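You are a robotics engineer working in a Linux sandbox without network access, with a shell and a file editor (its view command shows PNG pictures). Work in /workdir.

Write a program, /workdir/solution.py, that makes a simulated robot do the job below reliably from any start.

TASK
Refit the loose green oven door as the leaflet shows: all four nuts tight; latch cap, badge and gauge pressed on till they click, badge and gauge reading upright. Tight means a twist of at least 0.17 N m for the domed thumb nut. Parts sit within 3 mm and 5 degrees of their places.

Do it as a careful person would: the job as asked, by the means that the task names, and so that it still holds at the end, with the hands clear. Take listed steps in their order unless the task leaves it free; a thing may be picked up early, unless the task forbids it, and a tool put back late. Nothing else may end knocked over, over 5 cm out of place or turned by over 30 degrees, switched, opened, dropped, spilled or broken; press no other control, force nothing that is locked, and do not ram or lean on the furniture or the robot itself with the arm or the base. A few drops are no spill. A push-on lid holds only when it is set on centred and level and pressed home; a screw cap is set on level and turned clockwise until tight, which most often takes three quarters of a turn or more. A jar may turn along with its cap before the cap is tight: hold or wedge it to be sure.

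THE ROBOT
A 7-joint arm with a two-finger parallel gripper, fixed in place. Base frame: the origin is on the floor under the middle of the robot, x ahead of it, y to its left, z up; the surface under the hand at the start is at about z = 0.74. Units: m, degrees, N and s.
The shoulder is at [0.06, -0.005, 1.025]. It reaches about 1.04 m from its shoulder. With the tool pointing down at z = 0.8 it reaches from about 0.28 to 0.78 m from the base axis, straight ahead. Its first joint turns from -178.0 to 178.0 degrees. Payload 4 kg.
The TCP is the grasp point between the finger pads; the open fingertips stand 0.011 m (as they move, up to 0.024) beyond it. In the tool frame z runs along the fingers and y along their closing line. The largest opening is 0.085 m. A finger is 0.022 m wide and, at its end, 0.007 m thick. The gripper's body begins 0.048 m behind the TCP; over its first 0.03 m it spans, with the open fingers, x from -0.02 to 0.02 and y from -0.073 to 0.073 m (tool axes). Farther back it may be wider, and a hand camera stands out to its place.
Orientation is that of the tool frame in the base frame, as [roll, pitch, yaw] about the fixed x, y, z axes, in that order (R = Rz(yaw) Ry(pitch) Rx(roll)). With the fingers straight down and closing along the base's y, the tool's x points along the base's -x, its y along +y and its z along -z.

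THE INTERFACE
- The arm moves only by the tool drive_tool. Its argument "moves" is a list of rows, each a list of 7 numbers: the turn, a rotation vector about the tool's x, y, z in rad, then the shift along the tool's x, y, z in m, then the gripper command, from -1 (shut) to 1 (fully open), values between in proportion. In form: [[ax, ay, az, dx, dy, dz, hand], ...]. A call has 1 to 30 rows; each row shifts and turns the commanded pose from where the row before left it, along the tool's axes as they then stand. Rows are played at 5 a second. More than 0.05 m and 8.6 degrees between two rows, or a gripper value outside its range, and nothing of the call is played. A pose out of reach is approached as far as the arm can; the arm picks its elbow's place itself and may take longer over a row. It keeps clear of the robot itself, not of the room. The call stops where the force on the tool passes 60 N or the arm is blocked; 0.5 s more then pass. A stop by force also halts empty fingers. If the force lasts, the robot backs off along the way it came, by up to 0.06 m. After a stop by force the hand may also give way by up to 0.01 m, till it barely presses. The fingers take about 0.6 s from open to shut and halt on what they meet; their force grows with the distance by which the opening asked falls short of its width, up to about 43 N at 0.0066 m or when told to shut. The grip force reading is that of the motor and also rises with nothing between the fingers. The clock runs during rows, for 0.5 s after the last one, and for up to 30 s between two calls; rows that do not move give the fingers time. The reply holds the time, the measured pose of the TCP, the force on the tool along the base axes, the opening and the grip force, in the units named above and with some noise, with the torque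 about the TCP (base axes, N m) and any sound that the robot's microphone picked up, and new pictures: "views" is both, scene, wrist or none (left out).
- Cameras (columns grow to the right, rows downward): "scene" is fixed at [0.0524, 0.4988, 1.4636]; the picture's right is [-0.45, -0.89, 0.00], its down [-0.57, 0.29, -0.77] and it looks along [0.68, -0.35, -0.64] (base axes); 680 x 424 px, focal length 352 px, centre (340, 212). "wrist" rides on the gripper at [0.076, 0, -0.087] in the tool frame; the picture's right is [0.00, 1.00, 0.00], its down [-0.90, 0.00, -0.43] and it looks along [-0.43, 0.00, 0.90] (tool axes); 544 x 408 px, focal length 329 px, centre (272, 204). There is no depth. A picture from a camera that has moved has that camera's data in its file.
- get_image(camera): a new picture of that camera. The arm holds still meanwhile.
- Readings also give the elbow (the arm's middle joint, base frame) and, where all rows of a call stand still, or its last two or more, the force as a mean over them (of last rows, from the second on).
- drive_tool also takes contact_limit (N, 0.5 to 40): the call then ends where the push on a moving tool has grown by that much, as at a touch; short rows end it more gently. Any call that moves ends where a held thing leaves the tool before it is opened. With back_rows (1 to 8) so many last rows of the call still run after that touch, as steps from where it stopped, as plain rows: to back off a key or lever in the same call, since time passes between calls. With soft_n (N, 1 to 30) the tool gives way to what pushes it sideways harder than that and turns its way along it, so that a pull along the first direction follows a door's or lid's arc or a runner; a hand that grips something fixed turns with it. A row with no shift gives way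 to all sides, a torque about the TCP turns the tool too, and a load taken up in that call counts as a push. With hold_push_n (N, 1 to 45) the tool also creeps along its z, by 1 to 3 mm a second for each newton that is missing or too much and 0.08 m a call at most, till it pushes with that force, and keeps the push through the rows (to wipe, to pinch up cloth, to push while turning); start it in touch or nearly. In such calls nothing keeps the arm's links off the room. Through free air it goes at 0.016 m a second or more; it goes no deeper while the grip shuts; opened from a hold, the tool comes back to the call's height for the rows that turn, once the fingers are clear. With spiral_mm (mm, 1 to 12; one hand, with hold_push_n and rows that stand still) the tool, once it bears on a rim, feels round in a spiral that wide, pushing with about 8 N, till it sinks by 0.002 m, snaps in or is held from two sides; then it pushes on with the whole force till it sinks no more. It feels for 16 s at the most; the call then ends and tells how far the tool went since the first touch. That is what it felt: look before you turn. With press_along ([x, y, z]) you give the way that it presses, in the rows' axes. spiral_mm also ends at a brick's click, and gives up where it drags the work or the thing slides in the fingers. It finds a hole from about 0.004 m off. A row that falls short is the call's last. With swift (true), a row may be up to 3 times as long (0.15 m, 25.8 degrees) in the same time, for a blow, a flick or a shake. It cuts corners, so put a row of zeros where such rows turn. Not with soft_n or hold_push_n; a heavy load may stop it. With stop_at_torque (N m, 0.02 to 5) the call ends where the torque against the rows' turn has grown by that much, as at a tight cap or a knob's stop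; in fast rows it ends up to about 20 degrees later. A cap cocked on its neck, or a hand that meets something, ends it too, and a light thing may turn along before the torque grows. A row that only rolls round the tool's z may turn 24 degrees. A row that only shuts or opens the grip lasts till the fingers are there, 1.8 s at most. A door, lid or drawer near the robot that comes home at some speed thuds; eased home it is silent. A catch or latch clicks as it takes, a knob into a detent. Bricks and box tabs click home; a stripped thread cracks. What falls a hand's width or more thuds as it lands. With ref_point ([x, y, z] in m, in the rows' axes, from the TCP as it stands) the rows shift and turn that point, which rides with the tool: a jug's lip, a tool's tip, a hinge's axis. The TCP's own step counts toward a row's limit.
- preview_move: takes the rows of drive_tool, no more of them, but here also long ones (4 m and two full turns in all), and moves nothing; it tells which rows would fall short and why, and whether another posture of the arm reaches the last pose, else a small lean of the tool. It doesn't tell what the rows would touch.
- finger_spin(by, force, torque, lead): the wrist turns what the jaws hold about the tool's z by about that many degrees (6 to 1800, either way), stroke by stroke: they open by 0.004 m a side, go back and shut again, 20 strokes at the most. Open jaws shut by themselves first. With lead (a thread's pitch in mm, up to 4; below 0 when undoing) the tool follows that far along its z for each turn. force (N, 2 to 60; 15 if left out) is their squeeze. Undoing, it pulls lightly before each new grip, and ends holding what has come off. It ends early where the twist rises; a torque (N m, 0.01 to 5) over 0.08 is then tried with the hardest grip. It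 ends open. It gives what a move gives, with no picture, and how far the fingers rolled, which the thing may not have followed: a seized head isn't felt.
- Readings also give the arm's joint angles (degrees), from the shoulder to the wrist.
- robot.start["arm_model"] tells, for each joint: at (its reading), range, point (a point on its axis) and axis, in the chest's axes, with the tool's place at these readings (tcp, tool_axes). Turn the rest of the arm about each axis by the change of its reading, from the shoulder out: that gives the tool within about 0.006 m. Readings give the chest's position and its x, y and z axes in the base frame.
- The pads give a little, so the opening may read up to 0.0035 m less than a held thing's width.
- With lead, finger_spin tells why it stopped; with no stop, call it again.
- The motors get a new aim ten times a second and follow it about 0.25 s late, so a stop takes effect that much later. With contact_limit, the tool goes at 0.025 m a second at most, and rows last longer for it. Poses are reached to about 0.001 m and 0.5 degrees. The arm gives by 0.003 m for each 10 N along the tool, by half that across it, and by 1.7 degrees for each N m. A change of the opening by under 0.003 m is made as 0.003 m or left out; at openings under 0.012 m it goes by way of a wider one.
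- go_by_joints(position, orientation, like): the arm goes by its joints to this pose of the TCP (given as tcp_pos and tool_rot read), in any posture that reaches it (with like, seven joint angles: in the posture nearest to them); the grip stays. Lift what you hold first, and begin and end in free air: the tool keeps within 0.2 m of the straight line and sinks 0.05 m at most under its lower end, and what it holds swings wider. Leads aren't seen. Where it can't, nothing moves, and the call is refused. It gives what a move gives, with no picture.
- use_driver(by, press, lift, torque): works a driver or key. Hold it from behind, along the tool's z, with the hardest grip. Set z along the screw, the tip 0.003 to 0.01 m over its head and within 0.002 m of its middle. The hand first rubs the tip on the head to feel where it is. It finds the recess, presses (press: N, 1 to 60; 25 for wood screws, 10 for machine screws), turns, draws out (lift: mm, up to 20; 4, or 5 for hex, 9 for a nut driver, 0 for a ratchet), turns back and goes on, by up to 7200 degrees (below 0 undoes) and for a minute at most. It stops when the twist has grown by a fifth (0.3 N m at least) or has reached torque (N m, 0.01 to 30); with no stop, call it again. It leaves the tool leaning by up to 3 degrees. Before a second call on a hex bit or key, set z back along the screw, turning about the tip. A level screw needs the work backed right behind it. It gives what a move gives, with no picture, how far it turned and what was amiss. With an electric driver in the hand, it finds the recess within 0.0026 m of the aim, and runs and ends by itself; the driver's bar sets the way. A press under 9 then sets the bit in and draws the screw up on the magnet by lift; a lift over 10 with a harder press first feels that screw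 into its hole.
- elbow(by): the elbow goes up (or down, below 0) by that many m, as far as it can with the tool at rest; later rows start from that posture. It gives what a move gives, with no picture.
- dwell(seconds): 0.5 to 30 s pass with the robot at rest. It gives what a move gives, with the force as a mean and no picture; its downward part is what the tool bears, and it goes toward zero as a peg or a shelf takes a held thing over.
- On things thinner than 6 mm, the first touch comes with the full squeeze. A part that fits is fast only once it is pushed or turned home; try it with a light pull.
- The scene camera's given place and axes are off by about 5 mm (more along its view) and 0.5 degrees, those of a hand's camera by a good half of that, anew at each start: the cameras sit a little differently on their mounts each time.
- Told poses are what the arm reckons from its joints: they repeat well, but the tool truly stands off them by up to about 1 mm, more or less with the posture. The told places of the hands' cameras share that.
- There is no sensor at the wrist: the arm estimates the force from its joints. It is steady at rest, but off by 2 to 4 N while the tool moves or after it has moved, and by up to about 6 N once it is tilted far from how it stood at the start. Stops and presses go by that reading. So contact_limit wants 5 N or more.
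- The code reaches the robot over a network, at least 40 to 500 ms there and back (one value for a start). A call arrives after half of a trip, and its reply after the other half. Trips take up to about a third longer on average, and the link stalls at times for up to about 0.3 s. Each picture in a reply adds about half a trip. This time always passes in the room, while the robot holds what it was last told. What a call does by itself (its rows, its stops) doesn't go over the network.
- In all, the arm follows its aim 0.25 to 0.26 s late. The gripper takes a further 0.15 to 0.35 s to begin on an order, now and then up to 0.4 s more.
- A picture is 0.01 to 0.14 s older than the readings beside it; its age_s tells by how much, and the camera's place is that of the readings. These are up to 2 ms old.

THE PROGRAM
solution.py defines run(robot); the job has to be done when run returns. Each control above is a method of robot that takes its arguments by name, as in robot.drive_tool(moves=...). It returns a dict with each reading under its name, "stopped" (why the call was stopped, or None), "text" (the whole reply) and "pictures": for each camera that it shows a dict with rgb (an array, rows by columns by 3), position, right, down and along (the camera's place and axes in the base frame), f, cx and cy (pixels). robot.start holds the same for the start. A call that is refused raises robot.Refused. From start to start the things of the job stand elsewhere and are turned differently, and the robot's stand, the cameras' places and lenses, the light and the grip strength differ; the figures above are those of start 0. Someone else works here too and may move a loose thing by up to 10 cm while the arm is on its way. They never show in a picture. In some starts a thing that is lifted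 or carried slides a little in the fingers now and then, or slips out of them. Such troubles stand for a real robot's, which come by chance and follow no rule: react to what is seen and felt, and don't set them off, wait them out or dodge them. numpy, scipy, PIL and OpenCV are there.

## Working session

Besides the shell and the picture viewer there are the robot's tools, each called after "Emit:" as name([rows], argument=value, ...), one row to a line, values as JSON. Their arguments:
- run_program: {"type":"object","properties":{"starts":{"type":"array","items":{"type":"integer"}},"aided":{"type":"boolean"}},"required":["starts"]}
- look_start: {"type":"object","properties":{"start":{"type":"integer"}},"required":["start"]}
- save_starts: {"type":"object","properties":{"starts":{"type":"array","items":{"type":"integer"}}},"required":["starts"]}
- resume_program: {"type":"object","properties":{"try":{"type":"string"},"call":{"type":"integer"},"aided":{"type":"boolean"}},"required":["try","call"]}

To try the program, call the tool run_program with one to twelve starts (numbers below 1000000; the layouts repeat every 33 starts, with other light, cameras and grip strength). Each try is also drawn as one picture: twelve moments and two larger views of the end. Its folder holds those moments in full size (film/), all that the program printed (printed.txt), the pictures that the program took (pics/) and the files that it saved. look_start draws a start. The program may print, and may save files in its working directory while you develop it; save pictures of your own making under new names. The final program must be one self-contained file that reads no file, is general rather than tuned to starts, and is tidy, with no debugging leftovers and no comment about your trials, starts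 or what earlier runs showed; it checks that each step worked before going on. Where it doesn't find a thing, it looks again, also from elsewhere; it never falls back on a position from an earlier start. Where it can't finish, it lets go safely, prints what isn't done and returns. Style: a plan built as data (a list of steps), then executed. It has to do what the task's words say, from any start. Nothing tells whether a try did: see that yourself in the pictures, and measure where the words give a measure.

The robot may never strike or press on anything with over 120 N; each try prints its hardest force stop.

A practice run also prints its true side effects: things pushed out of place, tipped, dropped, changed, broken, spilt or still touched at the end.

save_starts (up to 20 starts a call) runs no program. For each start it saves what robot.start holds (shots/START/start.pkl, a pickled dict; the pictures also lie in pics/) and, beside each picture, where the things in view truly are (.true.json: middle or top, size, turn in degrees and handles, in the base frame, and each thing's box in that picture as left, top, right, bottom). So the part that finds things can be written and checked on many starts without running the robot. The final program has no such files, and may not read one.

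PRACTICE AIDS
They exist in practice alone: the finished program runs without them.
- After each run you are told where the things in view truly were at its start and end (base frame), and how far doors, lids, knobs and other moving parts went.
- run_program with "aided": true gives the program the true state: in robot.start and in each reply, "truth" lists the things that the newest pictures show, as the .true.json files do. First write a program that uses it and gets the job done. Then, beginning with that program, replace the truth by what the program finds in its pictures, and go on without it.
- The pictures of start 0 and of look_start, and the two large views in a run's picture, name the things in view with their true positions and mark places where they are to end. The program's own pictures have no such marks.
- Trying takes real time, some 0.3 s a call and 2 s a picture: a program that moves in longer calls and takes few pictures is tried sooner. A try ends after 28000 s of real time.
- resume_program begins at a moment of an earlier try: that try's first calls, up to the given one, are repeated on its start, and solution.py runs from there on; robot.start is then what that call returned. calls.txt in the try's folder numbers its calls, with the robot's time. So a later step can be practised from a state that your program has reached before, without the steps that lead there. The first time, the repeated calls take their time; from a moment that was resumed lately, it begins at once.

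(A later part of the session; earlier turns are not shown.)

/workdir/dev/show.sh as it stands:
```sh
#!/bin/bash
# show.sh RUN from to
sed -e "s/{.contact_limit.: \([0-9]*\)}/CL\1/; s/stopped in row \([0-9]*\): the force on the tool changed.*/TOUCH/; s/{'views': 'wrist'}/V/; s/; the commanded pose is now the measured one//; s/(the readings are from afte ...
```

Emit:
run_program(starts=[169,170,172,174,176,177,178,183,184,188,195,197], aided=true)

```text
start 169: the program ran to its end; ended at 237 s after 95 calls; force stops 0; side effects: none; picture: runs/015_start169/film.png
truly, at the start (base frame, m): hinge strap middle [0.547, -0.277, 0.751], turned 14.0 degrees; hinge strap middle [0.689, -0.387, 0.751], turned -176.0 degrees; handle pillar middle [0.398, 0.054, 0.753], turned 56.0 degrees; handle pillar middle [0.478, 0.378, 0.753], turned -39.0 degrees; handle bar middle [0.536, 0.212, 0.745], turned -179.0 degrees; latch bush middle [0.528, 0.27, 0.744], turned -7.0 degrees; latch bar middle [0.7, 0.232, 0.757], turned 29.0 degrees; domed thumb nut middle [0.54, -0.386, 0.749], turned -107.0 degrees; domed thumb nut middle [0.398, -0.205, 0.749], turned -29.0 degrees; domed thumb nut middle [0.49, -0.402, 0.749], turned 173.0 degrees; domed thumb nut middle [0.39, -0.152, 0.749], turned 33.0 degrees; latch cap middle [0.652, 0.357, 0.747], turned -119.0 degrees; name badge middle [0.826, 0.364, 0.745], turned 118.0 degrees; heat gauge middle [0.471, 0.313, 0.749], turned -119.0 degrees; loose oven door middle [0.575, -0.03, 0.78], turned -90.0 degrees
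truly, at the end (base frame, m): hinge strap middle [0.547, -0.277, 0.751], turned 14.0 degrees; hinge strap middle [0.557, -0.09, 0.785], turned 110.0 degrees; handle pillar middle [0.398, 0.054, 0.753], turned 56.0 degrees; handle bar middle [0.536, 0.212, 0.745], turned -179.0 degrees; latch bush middle [0.528, 0.27, 0.744], turned -7.0 degrees; latch bar middle [0.7, 0.232, 0.757], turned 29.0 degrees; domed thumb nut middle [0.54, -0.386, 0.749], turned -107.0 degrees; domed thumb nut middle [0.398, -0.205, 0.749], turned -29.0 degrees; domed thumb nut middle [0.49, -0.402, 0.749], turned 173.0 degrees; domed thumb nut middle [0.39, -0.152, 0.749], turned 33.0 degrees; heat gauge middle [0.471, 0.313, 0.749], turned -119.0 degrees; loose oven door middle [0.575, -0.03, 0.78], turned -90.0 degrees; leaflet middle [0.835, -0.05, 0.873], turned -88.0 degrees; model hotplate lid middle [0.55, -0.46, 0.746], turned -87.0 degrees; model hotplate lid middle [0.48, -0.46, 0.746], turned -88.0 degrees
upper hinge strap: the arm falls short of a pose
upper hinge strap: the arm falls short of a pose
upper hinge strap: the arm falls short of a pose
upper hinge strap: the arm falls short of a pose
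upper hinge strap: the arm falls short of a pose
Stopped: gave up on the upper hinge strap
Not done: upper hinge strap, lower hinge strap, nut on the upper strap, nut on the lower strap, latch bush, latch bar, latch cap, outer pillar, inner pillar, handle bar, outer nut on the handle, inner nut on the handle, heat gauge, name badge

start 170: the program ran to its end; ended at 724 s after 262 calls; force stops 0; side effects: none; picture: runs/015_start170/film.png
truly, at the start (base frame, m): hinge strap middle [0.71, 0.226, 0.751], turned 53.0 degrees; hinge strap middle [0.531, 0.126, 0.751], turned 49.0 degrees; handle pillar middle [0.213, 0.721, 0.753], turned -151.0 degrees; handle pillar middle [0.16, 0.719, 0.753], turned -128.0 degrees; handle bar middle [0.235, 0.552, 0.745], turned 55.0 degrees; latch bush middle [0.143, 0.429, 0.744], turned -102.0 degrees; latch bar middle [0.236, 0.643, 0.757], turned 52.0 degrees; domed thumb nut middle [0.647, 0.131, 0.749], turned 28.0 degrees; domed thumb nut middle [0.837, 0.248, 0.749], turned -165.0 degrees; domed thumb nut middle [0.587, 0.069, 0.749], turned 43.0 degrees; domed thumb nut middle [0.326, 0.222, 0.749], turned 64.0 degrees; latch cap middle [0.122, 0.568, 0.747], turned 165.0 degrees; name badge middle [0.284, 0.784, 0.745], turned 138.0 degrees; heat gauge middle [0.065, 0.467, 0.749], turned 47.0 degrees; loose oven door middle [0.428, 0.385, 0.78], turned -45.0 degrees; leaflet middle [0.564, 0.62, 0.873], turned -45.0 degrees
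truly, at the end (base frame, m): hinge strap middle [0.59, 0.329, 0.785], turned -45.0 degrees; hinge strap middle [0.484, 0.224, 0.785], turned -45.0 degrees; handle pillar middle [0.325, 0.525, 0.787], turned -133.0 degrees; handle pillar middle [0.395, 0.453, 0.787], turned -161.0 degrees; handle bar middle [0.36, 0.489, 0.805], turned -46.0 degrees; latch bush middle [0.319, 0.41, 0.778], turned -148.0 degrees; latch bar middle [0.281, 0.448, 0.799], turned -45.0 degrees; domed thumb nut middle [0.471, 0.237, 0.8], turned -162.0 degrees; domed thumb nut middle [0.577, 0.343, 0.8], turned -123.0 degrees; domed thumb nut middle [0.324, 0.525, 0.825], turned 86.0 degrees; domed thumb nut middle [0.395, 0.454, 0.825], turned -137.0 degrees; latch cap middle [0.319, 0.41, 0.798], turned -136.0 degrees; name badge middle [0.386, 0.308, 0.779], turned -44.0 degrees; heat gauge middle [0.495, 0.417, 0.783], turned -46.0 degrees; loose oven door middle [0.428, 0.385, 0.78], turned -45.0 degrees; leaflet middle [0.564, 0.62, 0.873], turned -45.0 degrees
The door is refitted.

start 172: the program ran to its end; ended at 1290 s after 527 calls; force stops 0; side effects: none; picture: runs/015_start172/film.png
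truly, at the start (base frame, m): hinge strap middle [0.484, -0.267, 0.751], turned 3.0 degrees; hinge strap middle [0.448, -0.4, 0.751], turned 5.0 degrees; handle pillar middle [0.345, 0.266, 0.753], turned -15.0 degrees; handle pillar middle [0.285, 0.252, 0.753], turned 146.0 degrees; handle bar middle [0.398, 0.311, 0.745], turned -99.0 degrees; latch bush middle [0.276, 0.201, 0.744], turned 100.0 degrees; latch bar middle [0.498, 0.233, 0.757], turned 38.0 degrees; domed thumb nut middle [0.302, -0.272, 0.749], turned -153.0 degrees; domed thumb nut middle [0.343, -0.379, 0.749], turned -70.0 degrees; domed thumb nut middle [0.305, -0.323, 0.749], turned 150.0 degrees; domed thumb nut middle [0.593, -0.382, 0.749], turned 73.0 degrees; latch cap middle [0.254, -0.047, 0.747], turned 161.0 degrees; name badge middle [0.698, 0.305, 0.745], turned -20.0 degrees; heat gauge middle [0.245, 0.114, 0.749], turned -159.0 degrees; loose oven door middle [0.425, -0.03, 0.78], turned -90.0 degrees; leaflet middle [0.685, 0.003, 0.873], turned -91.0 degrees
truly, at the end (base frame, m): hinge strap middle [0.5, -0.184, 0.785], turned -90.0 degrees; hinge strap middle [0.351, -0.184, 0.785], turned -90.0 degrees; handle pillar middle [0.45, 0.142, 0.787], turned -10.0 degrees; handle pillar middle [0.451, 0.042, 0.787], turned 108.0 degrees; handle bar middle [0.45, 0.091, 0.805], turned -90.0 degrees; latch bar middle [0.365, 0.118, 0.799], turned -90.0 degrees; domed thumb nut middle [0.45, 0.142, 0.825], turned -63.0 degrees; domed thumb nut middle [0.35, -0.165, 0.8], turned -73.0 degrees; domed thumb nut middle [0.5, -0.165, 0.8], turned -126.0 degrees; domed thumb nut middle [0.45, 0.042, 0.825], turned 89.0 degrees; latch cap middle [0.365, 0.065, 0.798], turned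 -96.0 degrees; name badge middle [0.516, 0.255, 0.754], turned -68.0 degrees; heat gauge middle [0.495, -0.055, 0.783], turned -90.0 degrees; model wallpaper wall middle [0.566, -0.565, 0.843], turned -90.0 degrees; model tile panel middle [0.521, -0.565, 0.81], turned -90.0 degrees; model hotplate lid middle [0.4, -0.46, 0.746], turned -87.0 degrees
nut on the upper strap: it does not go onto its pins
nut on the lower strap: the arm was stopped on its way: stopped in row 8: the held thing left the tool; the commanded pose is now the measured one
name badge: the arm was stopped on its way: stopped in row 4: the held thing left the tool; the commanded pose is now the measured one
name badge: the arm was stopped on its way: stopped in row 5: the held thing left the tool; the commanded pose is now the measured one
name badge: the arm was stopped on its way: stopped in row 15: the held thing left the tool; the commanded pose is now the measured one
name badge: the badge is not to be found
name badge: the badge is not to be found
Stopped: gave up on the name badge
Not done: name badge

start 174: the program ran to its end; ended at 612 s after 243 calls; force stops 0; side effects: none; picture: runs/015_start174/film.png
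truly, at the start (base frame, m): hinge strap middle [0.679, 0.226, 0.751], turned 52.0 degrees; hinge strap middle [0.754, 0.15, 0.751], turned 115.0 degrees; handle pillar middle [0.235, 0.5, 0.753], turned -12.0 degrees; handle pillar middle [0.327, 0.823, 0.753], turned -94.0 degrees; handle bar middle [0.423, 0.625, 0.745], turned 45.0 degrees; latch bush middle [0.259, 0.7, 0.744], turned -30.0 degrees; latch bar middle [0.231, 0.591, 0.757], turned 21.0 degrees; domed thumb nut middle [0.603, 0.106, 0.749], turned 131.0 degrees; domed thumb nut middle [0.444, 0.124, 0.749], turned 161.0 degrees; domed thumb nut middle [0.713, 0.09, 0.749], turned 165.0 degrees; domed thumb nut middle [0.536, 0.067, 0.749], turned -6.0 degrees; latch cap middle [0.23, 0.32, 0.747], turned 16.0 degrees; name badge middle [0.107, 0.501, 0.745], turned 46.0 degrees; heat gauge middle [0.046, 0.541, 0.749], turned 96.0 degrees; loose oven door middle [0.463, 0.35, 0.78], turned -45.0 degrees
truly, at the end (base frame, m): hinge strap middle [0.625, 0.295, 0.785], turned -45.0 degrees; hinge strap middle [0.519, 0.189, 0.785], turned -45.0 degrees; handle pillar middle [0.43, 0.419, 0.787], turned -55.0 degrees; handle pillar middle [0.359, 0.489, 0.787], turned -106.0 degrees; handle bar middle [0.395, 0.455, 0.805], turned -45.0 degrees; latch bush middle [0.354, 0.376, 0.778], turned -50.0 degrees; latch bar middle [0.317, 0.413, 0.799], turned -45.0 degrees; domed thumb nut middle [0.506, 0.202, 0.8], turned -133.0 degrees; domed thumb nut middle [0.612, 0.308, 0.8], turned 161.0 degrees; domed thumb nut middle [0.43, 0.419, 0.825], turned -14.0 degrees; domed thumb nut middle [0.359, 0.489, 0.825], turned 44.0 degrees; latch cap middle [0.354, 0.375, 0.798], turned -83.0 degrees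; name badge middle [0.421, 0.272, 0.779], turned -45.0 degrees; heat gauge middle [0.53, 0.382, 0.783], turned -46.0 degrees; loose oven door middle [0.463, 0.35, 0.78], turned -45.0 degrees; leaflet middle [0.655, 0.522, 0.873], turned -44.0 degrees
The door is refitted.

start 176: the program ran to its end; ended at 695 s after 271 calls; force stops 0; side effects: none; picture: runs/015_start176/film.png
truly, at the start (base frame, m): hinge strap middle [0.636, 0.295, 0.751], turned 30.0 degrees; hinge strap middle [0.77, 0.271, 0.751], turned -140.0 degrees; handle pillar middle [0.298, 0.707, 0.753], turned -12.0 degrees; handle pillar middle [0.158, 0.543, 0.753], turned -36.0 degrees; handle bar middle [0.273, 0.62, 0.745], turned 44.0 degrees; latch bush middle [0.2, 0.674, 0.744], turned 30.0 degrees; latch bar middle [0.104, 0.611, 0.757], turned 26.0 degrees; domed thumb nut middle [0.25, 0.299, 0.749], turned 149.0 degrees; domed thumb nut middle [0.578, 0.158, 0.749], turned 143.0 degrees; domed thumb nut middle [0.53, 0.176, 0.749], turned -6.0 degrees; domed thumb nut middle [0.463, 0.133, 0.749], turned 21.0 degrees; latch cap middle [0.136, 0.441, 0.747], turned 160.0 degrees; name badge middle [0.259, 0.821, 0.745], turned 68.0 degrees; heat gauge middle [0.008, 0.612, 0.749], turned 38.0 degrees; loose oven door middle [0.393, 0.421, 0.78], turned -45.0 degrees; leaflet middle [0.573, 0.607, 0.873], turned -43.0 degrees
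truly, at the end (base frame, m): hinge strap middle [0.449, 0.259, 0.785], turned -45.0 degrees; hinge strap middle [0.555, 0.365, 0.785], turned -45.0 degrees; handle pillar middle [0.359, 0.49, 0.787], turned -113.0 degrees; handle bar middle [0.324, 0.524, 0.805], turned -45.0 degrees; latch bar middle [0.245, 0.483, 0.799], turned -45.0 degrees; domed thumb nut middle [0.288, 0.56, 0.825], turned -52.0 degrees; domed thumb nut middle [0.435, 0.272, 0.8], turned 133.0 degrees; domed thumb nut middle [0.541, 0.378, 0.8], turned 99.0 degrees; domed thumb nut middle [0.359, 0.489, 0.825], turned -162.0 degrees; latch cap middle [0.283, 0.446, 0.798], turned 148.0 degrees; name badge middle [0.35, 0.343, 0.779], turned -45.0 degrees; heat gauge middle [0.46, 0.453, 0.783], turned -45.0 degrees; loose oven door middle [0.392, 0.421, 0.78], turned -45.0 degrees; leaflet middle [0.573, 0.607, 0.873], turned -43.0 degrees
The door is refitted.

start 177: the program ran to its end; ended at 2066 s after 789 calls; force stops 0; side effects: none; picture: runs/015_start177/film.png
truly, at the start (base frame, m): hinge strap middle [0.51, -0.313, 0.751], turned 5.0 degrees; hinge strap middle [0.698, -0.382, 0.751], turned 18.0 degrees; handle pillar middle [0.755, 0.305, 0.753], turned 52.0 degrees; handle pillar middle [0.391, 0.198, 0.753], turned 33.0 degrees; handle bar middle [0.674, 0.194, 0.745], turned 12.0 degrees; latch bush middle [0.41, 0.146, 0.744], turned 56.0 degrees; latch bar middle [0.526, 0.273, 0.757], turned -41.0 degrees; domed thumb nut middle [0.378, -0.312, 0.749], turned -109.0 degrees; domed thumb nut middle [0.579, -0.415, 0.749], turned 114.0 degrees; domed thumb nut middle [0.309, -0.275, 0.749], turned -82.0 degrees; domed thumb nut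 middle [0.315, -0.379, 0.749], turned 115.0 degrees; latch cap middle [0.307, -0.065, 0.747], turned -37.0 degrees; name badge middle [0.38, 0.344, 0.745], turned -168.0 degrees; heat gauge middle [0.298, 0.112, 0.749], turned 165.0 degrees; loose oven door middle [0.475, -0.08, 0.78], turned -90.0 degrees; leaflet middle [0.749, -0.073, 0.873], turned -90.0 degrees
truly, at the end (base frame, m): hinge strap middle [0.4, -0.233, 0.785], turned -90.0 degrees; hinge strap middle [0.551, -0.234, 0.785], turned -89.0 degrees; handle pillar middle [0.749, 0.275, 0.75], turned -7.0 degrees; handle pillar middle [0.501, 0.092, 0.787], turned 13.0 degrees; handle bar middle [0.674, 0.194, 0.745], turned 12.0 degrees; latch bar middle [0.416, 0.069, 0.799], turned -91.0 degrees; domed thumb nut middle [0.4, -0.215, 0.8], turned -43.0 degrees; domed thumb nut middle [0.579, -0.415, 0.749], turned 114.0 degrees; domed thumb nut middle [0.55, -0.215, 0.8], turned -15.0 degrees; domed thumb nut middle [0.315, -0.379, 0.749], turned 115.0 degrees; latch cap middle [0.415, 0.015, 0.798], turned 69.0 degrees; name badge middle [0.38, 0.344, 0.745], turned -168.0 degrees; heat gauge middle [0.298, 0.112, 0.749], turned 165.0 degrees; model wallpaper wall middle [0.616, -0.615, 0.843], turned -90.0 degrees; model tile panel middle [0.571, -0.615, 0.81], turned -90.0 degrees; model hotplate lid middle [0.45, -0.51, 0.746], turned -87.0 degrees
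latch bar: the arm was stopped on its way: stopped in row 4: the held thing left the tool; the commanded pose is now the measured one
outer pillar: the arm was stopped on its way: stopped in row 4: the held thing left the tool; the commanded pose is now the measured one
inner pillar: the pillar is not to be found
inner pillar: the pillar is not to be found
inner pillar: the pillar is not to be found
inner pillar: the pillar is not to be found
inner pillar: the pillar is not to be found
Stopped: gave up on the inner pillar
Not done: inner pillar, handle bar, outer nut on the handle, inner nut on the handle, heat gauge, name badge

start 178: the program ran to its end; ended at 626 s after 250 calls; force stops 0; side effects: none; picture: runs/015_start178/film.png
truly, at the start (base frame, m): hinge strap middle [0.697, 0.274, 0.751], turned 37.0 degrees; hinge strap middle [0.79, 0.249, 0.751], turned 44.0 degrees; handle pillar middle [0.136, 0.644, 0.753], turned 19.0 degrees; handle bar middle [0.279, 0.603, 0.745], turned 43.0 degrees; latch bar middle [0.201, 0.668, 0.757], turned -48.0 degrees; domed thumb nut middle [0.608, -0.004, 0.749], turned -175.0 degrees; domed thumb nut middle [0.511, 0.058, 0.749], turned -125.0 degrees; domed thumb nut middle [0.382, 0.181, 0.749], turned -4.0 degrees; domed thumb nut middle [0.639, 0.057, 0.749], turned 12.0 degrees; name badge middle [0.343, 0.767, 0.745], turned 169.0 degrees; heat gauge middle [0.05, 0.535, 0.749], turned -22.0 degrees; loose oven door middle [0.428, 0.385, 0.78], turned -45.0 degrees; leaflet middle [0.61, 0.578, 0.873], turned -46.0 degrees
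truly, at the end (base frame, m): hinge strap middle [0.484, 0.223, 0.785], turned -45.0 degrees; hinge strap middle [0.59, 0.33, 0.785], turned -45.0 degrees; handle pillar middle [0.396, 0.454, 0.787], turned 170.0 degrees; handle bar middle [0.36, 0.489, 0.805], turned -46.0 degrees; latch bar middle [0.281, 0.448, 0.799], turned -45.0 degrees; domed thumb nut middle [0.324, 0.525, 0.825], turned 34.0 degrees; domed thumb nut middle [0.395, 0.454, 0.825], turned 64.0 degrees; domed thumb nut middle [0.577, 0.343, 0.8], turned -16.0 degrees; domed thumb nut middle [0.47, 0.237, 0.8], turned 125.0 degrees; latch cap middle [0.319, 0.41, 0.798], turned -160.0 degrees; name badge middle [0.386, 0.308, 0.779], turned -46.0 degrees; heat gauge middle [0.495, 0.417, 0.783], turned -45.0 degrees; loose oven door middle [0.428, 0.385, 0.78], turned -45.0 degrees; leaflet middle [0.61, 0.578, 0.873], turned -46.0 degrees
The door is refitted.

start 183: the program ran to its end; ended at 1683 s after 582 calls; force stops 0; side effects: none; picture: runs/015_start183/film.png
truly, at the start (base frame, m): hinge strap middle [0.675, 0.224, 0.751], turned 38.0 degrees; hinge strap middle [0.848, 0.306, 0.751], turned 156.0 degrees; handle pillar middle [0.23, 0.448, 0.753], turned -96.0 degrees; handle pillar middle [0.172, 0.388, 0.753], turned -56.0 degrees; handle bar middle [0.312, 0.538, 0.745], turned -136.0 degrees; latch bush middle [0.177, 0.52, 0.744], turned 133.0 degrees; latch bar middle [0.361, 0.685, 0.757], turned 31.0 degrees; domed thumb nut middle [0.631, 0.099, 0.749], turned 120.0 degrees; domed thumb nut middle [0.774, 0.176, 0.749], turned -127.0 degrees; domed thumb nut middle [0.529, 0.017, 0.749], turned 154.0 degrees; domed thumb nut middle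 [0.664, 0.022, 0.749], turned 140.0 degrees; latch cap middle [0.109, 0.478, 0.747], turned -164.0 degrees; name badge middle [0.236, 0.658, 0.745], turned 123.0 degrees; heat gauge middle [0.142, 0.629, 0.749], turned -119.0 degrees; loose oven door middle [0.463, 0.35, 0.78], turned -45.0 degrees; leaflet middle [0.62, 0.561, 0.873], turned -46.0 degrees
truly, at the end (base frame, m): hinge strap middle [0.625, 0.294, 0.785], turned -45.0 degrees; hinge strap middle [0.519, 0.189, 0.785], turned -45.0 degrees; handle pillar middle [0.23, 0.448, 0.753], turned -96.0 degrees; handle pillar middle [0.172, 0.388, 0.753], turned -56.0 degrees; handle bar middle [0.312, 0.538, 0.745], turned -136.0 degrees; latch bush middle [0.354, 0.375, 0.778], turned 110.0 degrees; latch bar middle [0.498, 0.296, 0.791], turned -24.0 degrees; domed thumb nut middle [0.506, 0.201, 0.8], turned -82.0 degrees; domed thumb nut middle [0.612, 0.308, 0.8], turned 105.0 degrees; domed thumb nut middle [0.529, 0.017, 0.749], turned 154.0 degrees; domed thumb nut middle [0.664, 0.022, 0.749], turned 140.0 degrees; latch cap middle [0.109, 0.478, 0.747], turned -164.0 degrees; name badge middle [0.236, 0.658, 0.745], turned 123.0 degrees; heat gauge middle [0.142, 0.629, 0.749], turned -119.0 degrees; model wallpaper wall middle [0.941, 0.071, 0.843], turned -45.0 degrees; model tile panel middle [0.909, 0.039, 0.81], turned -45.0 degrees
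latch bar: the arm was stopped on its way: stopped in row 5: the held thing left the tool; the commanded pose is now the measured one
latch bar: the latch bar is not to be found
latch bar: the latch bar is not to be found
latch bar: the latch bar is not to be found
latch bar: the latch bar is not to be found
Stopped: gave up on the latch bar
Not done: latch bar, latch cap, outer pillar, inner pillar, handle bar, outer nut on the handle, inner nut on the handle, heat gauge, name badge

start 184: the program ran to its end; ended at 781 s after 302 calls; force stops 0; side effects: none; picture: runs/015_start184/film.png
truly, at the start (base frame, m): hinge strap middle [0.54, -0.166, 0.751], turned -1.0 degrees; hinge strap middle [0.503, -0.252, 0.751], turned -28.0 degrees; handle pillar middle [0.54, 0.386, 0.753], turned -163.0 degrees; handle pillar middle [0.403, 0.359, 0.753], turned 9.0 degrees; handle bar middle [0.649, 0.315, 0.745], turned -11.0 degrees; latch bush middle [0.292, 0.296, 0.744], turned 173.0 degrees; latch bar middle [0.473, 0.387, 0.757], turned 89.0 degrees; domed thumb nut middle [0.39, -0.16, 0.749], turned -105.0 degrees; domed thumb nut middle [0.296, -0.264, 0.749], turned -30.0 degrees; domed thumb nut middle [0.32, -0.207, 0.749], turned 21.0 degrees; domed thumb nut middle [0.293, 0.013, 0.749], turned 131.0 degrees; latch cap middle [0.341, 0.31, 0.747], turned 75.0 degrees; name badge middle [0.665, 0.433, 0.745], turned 77.0 degrees; heat gauge middle [0.386, 0.416, 0.749], turned 53.0 degrees; model wallpaper wall middle [0.616, -0.465, 0.843], turned -90.0 degrees; model hotplate lid middle [0.45, -0.36, 0.746], turned -87.0 degrees
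truly, at the end (base frame, m): hinge strap middle [0.55, -0.084, 0.785], turned -90.0 degrees; hinge strap middle [0.401, -0.084, 0.785], turned -90.0 degrees; handle pillar middle [0.5, 0.242, 0.787], turned 179.0 degrees; handle pillar middle [0.501, 0.142, 0.787], turned -50.0 degrees; handle bar middle [0.5, 0.191, 0.805], turned -90.0 degrees; latch bush middle [0.415, 0.166, 0.778], turned 137.0 degrees; latch bar middle [0.415, 0.219, 0.799], turned -90.0 degrees; domed thumb nut middle [0.55, -0.065, 0.8], turned -45.0 degrees; domed thumb nut middle [0.4, -0.065, 0.8], turned -12.0 degrees; domed thumb nut middle [0.5, 0.142, 0.825], turned 77.0 degrees; domed thumb nut middle [0.5, 0.242, 0.825], turned 126.0 degrees; latch cap middle [0.415, 0.165, 0.798], turned 56.0 degrees; name badge middle [0.39, 0.045, 0.779], turned -90.0 degrees; heat gauge middle [0.545, 0.045, 0.783], turned -90.0 degrees; loose oven door middle [0.475, 0.07, 0.78], turned -90.0 degrees; leaflet middle [0.731, -0.043, 0.873], turned -91.0 degrees
inner nut on the handle: the arm was stopped on its way: stopped in row 4: the held thing left the tool; the commanded pose is now the measured one
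heat gauge: it does not go onto its pins
The door is refitted.

start 188: the program ran to its end; ended at 1064 s after 407 calls; force stops 0; side effects: none; picture: runs/015_start188/film.png
truly, at the start (base frame, m): hinge strap middle [0.594, 0.062, 0.751], turned -43.0 degrees; hinge strap middle [0.748, 0.171, 0.751], turned -138.0 degrees; handle pillar middle [0.194, 0.548, 0.753], turned -67.0 degrees; handle pillar middle [0.228, 0.405, 0.753], turned 92.0 degrees; handle bar middle [0.141, 0.584, 0.745], turned 23.0 degrees; latch bush middle [0.318, 0.304, 0.744], turned -147.0 degrees; latch bar middle [0.299, 0.649, 0.757], turned 57.0 degrees; domed thumb nut middle [0.365, 0.268, 0.749], turned 101.0 degrees; domed thumb nut middle [0.583, 0.195, 0.749], turned -49.0 degrees; domed thumb nut middle [0.687, 0.314, 0.749], turned 144.0 degrees; domed thumb nut middle [0.751, 0.391, 0.749], turned -61.0 degrees; latch cap middle [0.269, 0.379, 0.747], turned 41.0 degrees; name badge middle [0.307, 0.786, 0.745], turned 44.0 degrees; heat gauge middle [0.224, 0.672, 0.749], turned -78.0 degrees; loose oven door middle [0.463, 0.421, 0.78], turned -45.0 degrees; model hotplate lid middle [0.7, 0.049, 0.746], turned -43.0 degrees
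truly, at the end (base frame, m): hinge strap middle [0.627, 0.367, 0.785], turned -42.0 degrees; hinge strap middle [0.52, 0.26, 0.785], turned -45.0 degrees; handle pillar middle [0.43, 0.489, 0.787], turned -91.0 degrees; handle pillar middle [0.36, 0.561, 0.787], turned 79.0 degrees; handle bar middle [0.396, 0.524, 0.805], turned -46.0 degrees; latch bar middle [0.317, 0.483, 0.799], turned -45.0 degrees; domed thumb nut middle [0.36, 0.56, 0.825], turned 100.0 degrees; domed thumb nut middle [0.613, 0.379, 0.8], turned 168.0 degrees; domed thumb nut middle [0.507, 0.272, 0.8], turned -160.0 degrees; latch cap middle [0.354, 0.445, 0.798], turned -18.0 degrees; name badge middle [0.307, 0.786, 0.745], turned 44.0 degrees; heat gauge middle [0.224, 0.672, 0.749], turned -78.0 degrees; leaflet middle [0.627, 0.623, 0.873], turned -44.0 degrees; loose oven door middle [0.464, 0.421, 0.78], turned -45.0 degrees
inner nut on the handle: the nut is not to be found
inner nut on the handle: the nut is not to be found
inner nut on the handle: the arm falls short of a pose
inner nut on the handle: the arm falls short of a pose
inner nut on the handle: the arm falls short of a pose
Stopped: gave up on the inner nut on the handle
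Not done: inner nut on the handle, heat gauge, name badge

start 195: the program ran to its end; ended at 682 s after 279 calls; force stops 0; side effects: none; picture: runs/015_start195/film.png
truly, at the start (base frame, m): hinge strap middle [0.489, -0.281, 0.751], turned -8.0 degrees; hinge strap middle [0.491, -0.35, 0.751], turned -6.0 degrees; handle pillar middle [0.242, 0.289, 0.753], turned -8.0 degrees; handle pillar middle [0.637, 0.198, 0.753], turned -137.0 degrees; handle bar middle [0.496, 0.195, 0.745], turned 3.0 degrees; latch bush middle [0.286, 0.283, 0.744], turned -80.0 degrees; latch bar middle [0.502, 0.307, 0.757], turned -20.0 degrees; domed thumb nut middle [0.252, -0.114, 0.749], turned 131.0 degrees; latch cap middle [0.696, 0.263, 0.747], turned -177.0 degrees; name badge middle [0.37, 0.246, 0.745], turned -116.0 degrees; heat gauge middle [0.439, 0.397, 0.749], turned 106.0 degrees; loose oven door middle [0.425, -0.03, 0.78], turned -90.0 degrees
truly, at the end (base frame, m): hinge strap middle [0.351, -0.184, 0.785], turned -90.0 degrees; hinge strap middle [0.5, -0.184, 0.785], turned -90.0 degrees; handle pillar middle [0.451, 0.041, 0.787], turned 123.0 degrees; handle bar middle [0.45, 0.092, 0.805], turned -90.0 degrees; latch bar middle [0.366, 0.117, 0.799], turned -90.0 degrees; domed thumb nut middle [0.5, -0.165, 0.8], turned 83.0 degrees; domed thumb nut middle [0.35, -0.165, 0.8], turned -70.0 degrees; domed thumb nut middle [0.45, 0.042, 0.825], turned -79.0 degrees; domed thumb nut middle [0.45, 0.142, 0.825], turned 173.0 degrees; latch cap middle [0.365, 0.065, 0.798], turned 136.0 degrees; name badge middle [0.34, -0.055, 0.779], turned -90.0 degrees; heat gauge middle [0.495, -0.055, 0.783], turned -90.0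 degrees; loose oven door middle [0.425, -0.03, 0.78], turned -90.0 degrees; leaflet middle [0.679, -0.074, 0.873], turned -90.0 degrees
The door is refitted.

start 197: the program ran to its end; ended at 763 s after 271 calls; force stops 0; side effects: none; picture: runs/015_start197/film.png
truly, at the start (base frame, m): hinge strap middle [0.554, 0.362, 0.751], turned 47.0 degrees; hinge strap middle [0.697, 0.435, 0.751], turned -8.0 degrees; handle pillar middle [0.242, 0.299, 0.753], turned 66.0 degrees; handle pillar middle [0.046, 0.617, 0.753], turned -75.0 degrees; handle bar middle [0.183, 0.698, 0.745], turned -152.0 degrees; latch bush middle [0.058, 0.674, 0.744], turned 84.0 degrees; latch bar middle [0.113, 0.475, 0.757], turned 136.0 degrees; domed thumb nut middle [0.284, 0.273, 0.749], turned 30.0 degrees; domed thumb nut middle [0.517, 0.227, 0.749], turned -59.0 degrees; domed thumb nut middle [0.354, 0.21, 0.749], turned 155.0 degrees; domed thumb nut middle [0.59, 0.314, 0.749], turned -145.0 degrees; latch cap middle [-0.02, 0.733, 0.747], turned -178.0 degrees; name badge middle [0.109, 0.813, 0.745], turned -4.0 degrees; heat gauge middle [-0.068, 0.617, 0.749], turned 80.0 degrees; loose oven door middle [0.322, 0.491, 0.78], turned -45.0 degrees; leaflet middle [0.495, 0.69, 0.873], turned -44.0 degrees
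truly, at the end (base frame, m): hinge strap middle [0.378, 0.329, 0.785], turned -45.0 degrees; hinge strap middle [0.484, 0.436, 0.785], turned -45.0 degrees; handle pillar middle [0.288, 0.561, 0.787], turned -97.0 degrees; handle bar middle [0.253, 0.595, 0.805], turned -45.0 degrees; latch bar middle [0.174, 0.554, 0.799], turned -45.0 degrees; domed thumb nut middle [0.364, 0.343, 0.8], turned 36.0 degrees; domed thumb nut middle [0.288, 0.56, 0.825], turned 128.0 degrees; domed thumb nut middle [0.218, 0.631, 0.825], turned 172.0 degrees; domed thumb nut middle [0.47, 0.449, 0.8], turned 180.0 degrees; latch cap middle [0.212, 0.516, 0.798], turned -113.0 degrees; name badge middle [0.279, 0.414, 0.779], turned -45.0 degrees; heat gauge middle [0.389, 0.523, 0.783], turned -45.0 degrees; loose oven door middle [0.322, 0.492, 0.78], turned -45.0 degrees; leaflet middle [0.495, 0.69, 0.873], turned -44.0 degrees
The door is refitted.
```

```bash
cd /workdir/dev; ./show.sh 015_start169 0 45 230 | grep -v "^     "
```

```text
  #1 8s find_door go_by_joints uvz 478.6 -32.4 1040.4 F 0 1 -1 w 85.3 J -9 9 -5 98 1 62 -1  
  #2 10s tour 7V uvz 488.1 -42.7 1051.4 F -1 -1 -1 w 85.3 J -12 5 -5 103 -3 54 10  
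  #3 13s tour 10V uvz 733.3 263.0 990.8 F -1 -1 0 w 85.3 J 12 52 -18 40 7 73 24  
  #4 15s tour 6V uvz 593.6 280.0 1001.4 F 0 1 -2 w 85.3 J 4 39 -32 67 5 67 52  
  #5 17s tour elbow{by: 0.2} uvz 594.0 279.9 1001.1 F 0 0 -1 w 85.3 J 7 38 -26 67 1 67 55  {out of reach approached as far as the arm can: row 1}
  #6 18s tour 5V uvz 455.0 225.4 992.8 F -1 0 -3 w 85.3 J -8 28 -38 90 -2 66 86  
  #7 20s tour elbow{by: 0.2} uvz 455.3 225.8 992.6 F -2 0 -1 w 85.3 J -1 26 -28 90 -7 66 91  {out of reach approached as far as the arm can: row 1}
  #8 22s tour 6V uvz 532.4 51.4 893.0 F 0 0 -1 w 85.3 J -16 38 -21 88 -2 62 110  
  #9 24s tour 10V uvz 456.8 13.5 903.3 F -1 1 -1 w 85.3 J -12 17 -7 119 -16 35 60  
  #10 27s tour 10V uvz 587.7 -105.5 893.8 F -1 0 0 w 85.3 J 8 32 25 98 -14 39 -7  
  #11 30s tour 12V uvz 476.9 -135.3 893.2 F -1 0 0 w 85.3 J 28 38 55 102 -18 55 -77  
  #12 33s tour elbow{by: 0.2} uvz 477.7 -134.8 894.0 F 0 -1 0 w 85.3 J 6 29 19 101 7 53 -102  {out of reach approached as far as the arm can: row 1}
  #13 35s tour 6V uvz 470.0 -312.0 991.0 F 0 0 0 w 85.3 J -12 29 23 83 8 66 -79  
  #14 37s tour 5V uvz 610.4 -358.7 1001.7 F -2 -1 -1 w 85.3 J -21 42 13 56 5 71 -50  
  #15 39s tour 6V uvz 742.0 -330.6 991.5 F -2 -1 -2 w 85.3 J -23 55 3 33 3 74 -20  
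== 0 upper hinge strap real 127
  #16 60s line_up 13V uvz 359.6 79.5 126.7 F -2 2 0 w 85.3 J -70 58 -43 82 -2 20 58  
  #17 63s line_up elbow{by: 0.2} uvz 359.4 78.9 126.2 F -1 0 -1 w 85.3 J -54 50 -12 83 -57 30 99  {out of reach approached as far as the arm can: row 1}
  #18 65s line_up 7V uvz 359.3 79.0 67.4 F -1 0 0 w 85.3 J -57 57 -17 83 -60 24 108  
  #19 67s grasp 4 uvz 359.2 79.5 66.7 F -1 0 1 w 40.3 J -58 57 -19 84 -61 23 109  
  #20 70s grasp 8CL10 uvz 359.4 79.1 26.6 F 0 1 0 w 40.3 J -59 62 -22 83 -62 20 114  
  #21 71s shut_on 1 uvz 359.5 79.2 26.8 F 0 0 0 w 22.9 J -59 62 -22 83 -62 20 114  
  #22 76s put_down 19 uvz 27.5 -30.9 72.8 F -3 1 -1 w 22.9 J 7 48 -19 109 -104 -62 28  
  #23 77s put_down 5CL6 uvz 28.2 -30.2 61.0 F -2 -1 4 w 22.9 J 7 50 -19 109 -103 -62 27  
  #24 79s let_go 1 uvz 27.8 -30.2 61.1 F -1 0 2 w 36.5 J 7 50 -19 109 -103 -62 26  
  #25 80s let_go 4 uvz 28.4 -30.7 99.4 F 0 0 0 w 36.5 J 6 45 -20 109 -106 -63 32  
  #26 84s line_up 11V uvz 63.3 -16.5 159.4 F -1 -1 -1 w 85.3 J -35 42 -44 86 -149 -65 96  
  #27 86s line_up elbow{by: 0.2} uvz 63.4 -16.4 159.1 F 0 -2 0 w 85.3 J -23 36 -20 86 -166 -60 109  {out of reach approached as far as the arm can: row 1}
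  #28 88s line_up 7V uvz 63.9 -16.7 99.7 F 0 -1 -2 w 85.3 J -28 43 -29 90 -155 -53 101  
  #29 90s grasp 4 uvz 63.9 -16.7 100.2 F 0 -2 -2 w 40.0 J -28 43 -29 90 -155 -53 101  
  #30 92s grasp 8CL10 uvz 63.8 -16.7 60.0 F 0 -2 -1 w 40.0 J -28 47 -28 92 -153 -48 99  
  #31 94s shut_on 1 uvz 63.8 -16.7 60.3 F 0 -1 -1 w 22.9 J -28 46 -28 92 -153 -48 99  
  #32 98s set_on 26V uvz 116.3 38.8 120.2 F 0 1 -4 w 22.9 J -43 84 -106 73 -91 -107 175  {out of reach approached as far as the arm can: row 16 (row 16: joint 7 at its end (1 is at the shoulder); short by 0.006 m and 8.0 degrees)}
  #33 99s set_on 9V uvz 116.2 38.8 120.7 F 0 0 -4 w 22.9 J -43 84 -106 73 -91 -107 175  {out of reach approached as far as the arm can: row 1 (row 1: joint 7 at its end (1 is at the shoulder); short by 0.007 m and 8.0 degrees)}
  #34 100s set_on 9V uvz 116.2 38.8 120.7 F 0 0 -4 w 22.9 J -43 84 -106 73 -91 -107 175  {out of reach approached as far as the arm can: row 1 (row 1: joint 7 at its end (1 is at the shoulder); short by 0.007 m and 8.0 degrees)}
!! upper hinge strap: the arm falls short of a pose
  #35 104s put_down 17 uvz 63.3 -18.1 72.1 F 0 -2 -2 w 22.9 J -47 79 -91 91 -101 -91 66  
  #36 107s put_down 5CL6 uvz 63.8 -16.9 60.2 F -2 0 -2 w 22.9 J -47 80 -91 91 -100 -91 66 TOUCH
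  #37 108s let_go 1 uvz 63.9 -16.9 60.4 F -2 0 0 w 35.7 J -47 80 -91 91 -100 -91 66  
  #38 110s let_go 4 uvz 63.8 -16.7 100.3 F 0 0 -1 w 35.7 J -47 77 -93 89 -103 -93 67  
  #39 113s line_up elbow{by: 0.2} uvz 63.8 -16.8 100.3 F 1 0 0 w 35.7 J -33 46 -39 90 -147 -56 94  
  #40 114s line_up 6V uvz 63.8 -16.9 159.6 F 1 -2 -1 w 84.7 J -35 42 -42 86 -150 -65 97  
  #41 117s line_up elbow{by: 0.2} uvz 63.8 -16.8 160.1 F 0 -2 1 w 84.7 J -17 35 -11 86 -173 -60 115  {out of reach approached as far as the arm can: row 1}
  #42 119s line_up 7V uvz 63.4 -17.3 99.6 F -1 1 0 w 84.7 J -25 42 -24 91 -160 -52 104  
  #43 121s grasp 4 uvz 63.2 -16.7 100.1 F 1 0 1 w 40.3 J -26 42 -26 91 -158 -52 103  
  #44 124s grasp 8CL10 uvz 63.5 -16.7 60.3 F 0 0 0 w 40.3 J -27 46 -28 92 -153 -48 99  
  #45 125s shut_on 1 uvz 63.5 -16.6 60.6 F -1 -2 1 w 22.9 J -27 46 -28 92 -153 -48 98  
```

```bash
cd /workdir/runs; grep -h "elbow" 015_*/log.txt | wc -l; for d in 015_*; do echo -n "$d $(grep -c ' elbow' $d/log.txt) "; grep -c "out of reach" $d/log.txt; done; grep -h -B1 " elbow" 015_start17[0468]/log.txt | grep '#' | sed -e 's/.*#\([0-9]*\) .* uvz \[\(.*\)\] F .* J \[\([^]]*\)\]\(.*\)/\1 \2 J \3 \4/' | cut -c1-170 | head -24
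```

```text
432
015_start169 13 24
015_start170 6 6
015_start172 71 71
015_start174 7 7
015_start176 10 10
015_start177 153 153
015_start178 9 9
015_start183 95 95
015_start184 8 8
015_start188 33 38
015_start195 18 18
015_start197 9 9
5 149.7, 473.1, 992.1 J 41, 31, -42, 86, 3, 66, 77   
6 150.2, 473.3, 991.8 J 53, 27, -22, 87, -9, 66, 87   {'out of reach, approached as far as the arm can': 'row 1'}
10 420.9, 233.4, 893.9 J 80, 39, 59, 102, -21, 57, -80   
11 420.4, 233.2, 893.4 J 52, 29, 13, 101, 10, 54, -110   {'out of reach, approached as far as the arm can': 'row 1'}
79 134.9, -75.9, 157.4 J 50, 33, 31, 95, -19, 58, -103   
80 134.9, -75.7, 157.6 J 44, 31, 21, 95, -13, 56, -108   {'out of reach, approached as far as the arm can': 'row 1'}
85 -246.4, -171.3, 231.2 J 40, 25, -45, 99, 7, 55, 55   
86 -246.3, -171.5, 231.5 J 64, 19, -10, 100, -11, 56, 72   {'out of reach, approached as far as the arm can': 'row 1'}
107 -108.7, -60.1, 106.6 J 82, 40, 37, 96, -29, 54, -79   
108 -108.8, -59.8, 106.7 J 71, 37, 19, 95, -15, 50, -91   {'out of reach, approached as far as the arm can': 'row 1'}
244 77.5, -3.8, 102.1 J 76, 40, 36, 109, 6, 19, -61   
245 77.5, -3.8, 101.9 J 65, 37, 19, 108, 36, 23, -88   {'out of reach, approached as far as the arm can': 'row 1'}
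5 201.1, 465.0, 992.1 J 37, 33, -41, 84, 3, 68, 81   
6 201.1, 464.9, 991.8 J 52, 28, -14, 84, -12, 69, 94   {'out of reach, approached as far as the arm can': 'row 1'}
9 524.3, 315.4, 893.3 J 58, 36, 34, 93, -22, 43, -3   
10 524.1, 315.4, 893.6 J 54, 35, 26, 93, -15, 41, -8   {'out of reach, approached as far as the arm can': 'row 1'}
11 464.7, 217.1, 893.4 J 71, 40, 55, 97, -20, 58, -79   
12 464.9, 217.1, 893.4 J 55, 33, 26, 96, 1, 55, -98   {'out of reach, approached as far as the arm can': 'row 1'}
111 -143.6, -186.4, 26.9 J 40, 40, -30, 121, 42, 29, 48   
112 -143.5, -186.5, 26.9 J 55, 36, -9, 122, 14, 23, 75   {'out of reach, approached as far as the arm can': 'row 1'}
163 23.8, -31.1, 102.9 J 73, 41, 37, 101, -8, 38, -64   
164 23.8, -30.9, 103.0 J 64, 38, 22, 100, 10, 38, -79   {'out of reach, approached as far as the arm can': 'row 1'}
212 -429.4, -159.8, 28.6 J 74, 54, -32, 84, 33, 51, 34   
213 -429.3, -159.7, 28.6 J 91, 49, 0, 85, 1, 46, 58   {'out of reach, approached as far as the arm can': 'row 1'}
```

```bash
cd /workdir/dev; grep -n "^==\|^!!" ../runs/015_start188/log.txt | tail -8; ./show.sh 015_start188 205 420 150 | grep -v "tour\|elbow" | awk '/search_near/{n++; if(n%3)next} {print}' | cut -c1-140 | head -90
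```

```text
388:== 11 inner nut on the handle real 2122
471:!! inner nut on the handle: the nut is not to be found
557:!! inner nut on the handle: the nut is not to be found
588:!! inner nut on the handle: the arm falls short of a pose
597:!! inner nut on the handle: the arm falls short of a pose
604:!! inner nut on the handle: the arm falls short of a pose
605:!! Stopped: gave up on the inner nut on the handle
607:!! Not done: inner nut on the handle, heat gauge, name badge
  #205 499s set_on 2 uvz -120.4 25.1 110.9 F 2 2 -2 w 20.0 J 69 54 28 61 -24 70 -89  
  #206 502s set_on 9CL6 uvz -120.3 25.3 86.4 F 2 2 3 w 20.0 J 69 56 27 62 -24 67 -88  
  #207 503s let_go 1 uvz -120.3 25.1 86.6 F 1 1 1 w 32.5 J 69 56 27 62 -24 68 -89  
  #208 505s let_go 4 uvz -120.5 24.4 124.7 F 1 0 -1 w 32.5 J 69 53 28 60 -23 72 -89  
  #209 506s inspect 2V uvz -120.7 24.6 164.8 F 2 0 -1 w 85.3 J 69 51 28 56 -22 77 -90  
     fit inspect 0.57 0.8 0.3 0.0 -0.0 -0.0 -0.4
== 10 outer nut on the handle real 1695
  #210 510s line_up 17V uvz 42.7 -181.7 123.8 F 0 1 -1 w 85.3 J 45 26 6 111 -4 43 9  
     rec 0.30 0.17 0.30 0.30 0.30 0.14
  #211 513s line_up 7V uvz 38.1 -175.9 64.2 F 1 0 0 w 85.3 J 45 34 5 113 -5 34 8  
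     rec 0.07 0.07 0.08 0.07 0.08 0.07
  #214 523s search_near 13V uvz 29.3 -161.9 230.6 F 2 -1 -1 w 85.3 J 31 16 -2 104 -15 55 76  
  #215 527s line_up 13V uvz 137.8 -157.8 125.4 F 2 -1 0 w 85.3 J 39 31 15 103 -10 48 26  
     rec 0.37 0.20 0.37 0.37 0.37 0.37
  #216 529s line_up 7V uvz 133.0 -154.2 65.7 F 1 0 0 w 85.3 J 39 37 14 106 -13 39 28  
     rec 0.32 0.32 0.32 0.33 0.33 0.32
  #217 531s grasp 4 uvz 134.1 -154.1 64.7 F 1 0 0 w 42.3 J 38 37 14 106 -13 39 28  
  #218 533s grasp 8CL10 uvz 133.7 -154.5 25.6 F 2 1 0 w 42.3 J 37 42 12 107 -14 33 29  
  #219 535s shut_on 1 uvz 133.7 -154.4 25.7 F 2 1 0 w 24.1 J 37 42 12 107 -14 33 29  
  #220 538s put_down 9 uvz -0.8 -35.0 71.7 F 1 0 -1 w 24.1 J 54 46 14 83 -13 52 9  
  #221 540s put_down 5CL6 uvz -0.1 -35.2 59.7 F 1 0 2 w 24.1 J 54 47 14 84 -13 51 9 TOUCH
  #222 541s let_go 1 uvz -0.1 -35.2 59.7 F 1 0 1 w 37.1 J 54 47 14 84 -13 51 9  
  #223 542s let_go 4 uvz 0.0 -35.5 99.7 F 1 1 -2 w 37.1 J 54 44 14 82 -12 56 8  
  #224 544s line_up 5 uvz 0.1 -34.3 100.8 F 1 2 -1 w 85.3 J 54 44 14 81 -12 56 8  
  #225 546s grasp 4 uvz 0.1 -34.7 99.7 F 2 0 -2 w 44.1 J 54 44 14 81 -12 56 8  
  #226 548s grasp 8CL10 uvz -0.4 -34.9 59.2 F 3 0 1 w 44.1 J 54 48 13 83 -12 51 8  
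  #227 550s shut_on 1 uvz -0.5 -34.8 59.3 F 2 0 1 w 24.1 J 54 47 13 83 -12 51 8  
  #228 551s grasp 1 uvz 0.7 -34.5 59.1 F 2 -1 0 w 34.8 J 54 47 13 83 -12 51 8  
  #229 554s grasp 12 uvz -1.4 -35.2 59.6 F 1 0 -1 w 34.8 J 40 48 -11 83 10 50 80  
  #230 556s shut_on 1 uvz -1.5 -35.3 59.5 F 0 0 -2 w 24.9 J 40 48 -11 83 10 50 80  
  #231 559s set_on 15V uvz -171.8 25.4 115.2 F 1 2 -1 w 24.9 J 64 54 7 56 -6 70 4  
     fit sight_door 0.38 0.2 0.3 -0.0 -0.0 0.0 0.0
  #232 560s set_on 2 uvz -172.2 25.6 110.3 F 1 0 -1 w 24.9 J 64 54 7 56 -6 70 3  
  #233 562s set_on 6CL6 uvz -171.6 26.1 102.6 F 2 1 1 w 24.9 J 64 55 7 56 -6 69 3 TOUCH
  #234 563s set_on 4{P: 10} uvz -171.5 26.0 102.6 F 0 -2 9 w 24.9 J 64 55 7 57 -6 69 4  
  #235 584s screw_down finger_spin uvz -170.9 24.9 101.6 F 1 0 0 w 37.7 J 71 55 22 58 -20 70 -109 twist (quick) {fingers rolled: 2150 stroke
  #236 586s let_go 1 uvz -171.0 24.8 101.5 F 1 0 0 w 50.8 J 71 55 22 58 -20 70 -109  
  #237 587s let_go 4 uvz -170.9 24.2 142.1 F 0 0 -1 w 50.8 J 71 53 23 55 -19 75 -110  
== 11 inner nut on the handle real 2122
  #250 625s line_up 22V uvz -472.3 154.3 127.1 F 1 1 -2 w 85.3 J 79 70 -1 29 5 46 -6  
     rec 0.13 0.14 0.16 0.14 0.12 0.16
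  #253 635s search_near 13V uvz -386.7 115.6 223.4 F 2 2 0 w 85.3 J 67 64 -19 22 6 73 63  
  #266 674s line_up 22V uvz -474.3 143.0 127.1 F 2 0 1 w 85.3 J 78 68 -9 33 14 44 -11  
     rec 0.12 0.13 0.15 0.13 0.12 0.13
  #269 684s search_near 13V uvz -387.4 106.4 224.9 F 2 1 -1 w 85.3 J 65 62 -24 27 11 70 61  
  #286 731s search_near 13V uvz 308.5 149.9 225.9 F 1 0 -1 w 85.3 J 15 62 -16 24 3 74 63  
  #301 770s line_up 14V uvz -80.0 148.0 131.1 F 2 1 0 w 85.3 J 55 54 4 57 0 50 -8  
     rec 0.10 0.11 0.11 0.10 0.09 0.10
!! inner nut on the handle: the nut is not to be found
  #304 780s search_near 13V uvz -86.2 139.4 231.2 F 2 1 -1 w 85.3 J 45 59 -10 26 -4 84 62  
  #317 820s line_up 23V uvz -460.3 -159.2 125.3 F 1 0 0 w 85.3 J 83 55 -25 56 22 72 -15  
     rec 0.06 0.10 0.10 0.06 0.05 0.11
  #320 830s search_near 13V uvz -413.7 -168.4 231.2 F 2 1 -1 w 85.3 J 62 46 -49 68 23 70 46  
  #337 878s search_near 13V uvz -206.4 113.0 230.6 F 1 1 0 w 85.3 J 52 57 -20 33 5 79 60  
  #351 916s line_up 10V uvz 166.9 154.1 130.6 F 2 0 0 w 85.3 J 25 52 -11 67 1 32 14  
     rec 0.10 0.09 0.10 0.10 0.10 0.09
  #354 926s search_near 13V uvz 148.5 137.9 230.6 F 3 1 0 w 85.3 J 26 58 -13 30 -1 80 62  
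  #368 964s line_up 14V uvz 187.7 -234.5 126.0 F 2 0 1 w 85.3 J 17 25 -2 112 1 43 -4  
     rec 0.13 0.14 0.12 0.13 0.13 0.12
!! inner nut on the handle: the nut is not to be found
  #371 974s search_near 13V uvz 188.3 -161.2 231.5 F 2 0 -1 w 85.3 J -2 22 -22 97 -5 56 66  
  #385 1015s line_up 17V uvz -129.2 -146.5 126.8 F 2 0 0 w 85.3 J 97 30 25 141 -23 -30 -9  
     rec 0.08 0.08 0.00 0.08 0.08 0.08
  #390 1032s search_near 13V uvz -152.7 -137.6 231.2 F 2 0 -1 w 85.3 J 28 86 -132 94 -98 -117 175  
!! inner nut on the handle: the arm falls short of a pose
!! inner nut on the handle: the arm falls short of a pose
!! inner nut on the handle: the arm falls short of a pose
!! Stopped: gave up on the inner nut on the handle
  #407 1064s withdraw 1 uvz -255.9 117.1 257.4 F 1 0 0 w 85.3 J 46 72 -103 41 -89 -90 175  
!! Not done: inner nut on the handle heat gauge name badge
real 3211
```

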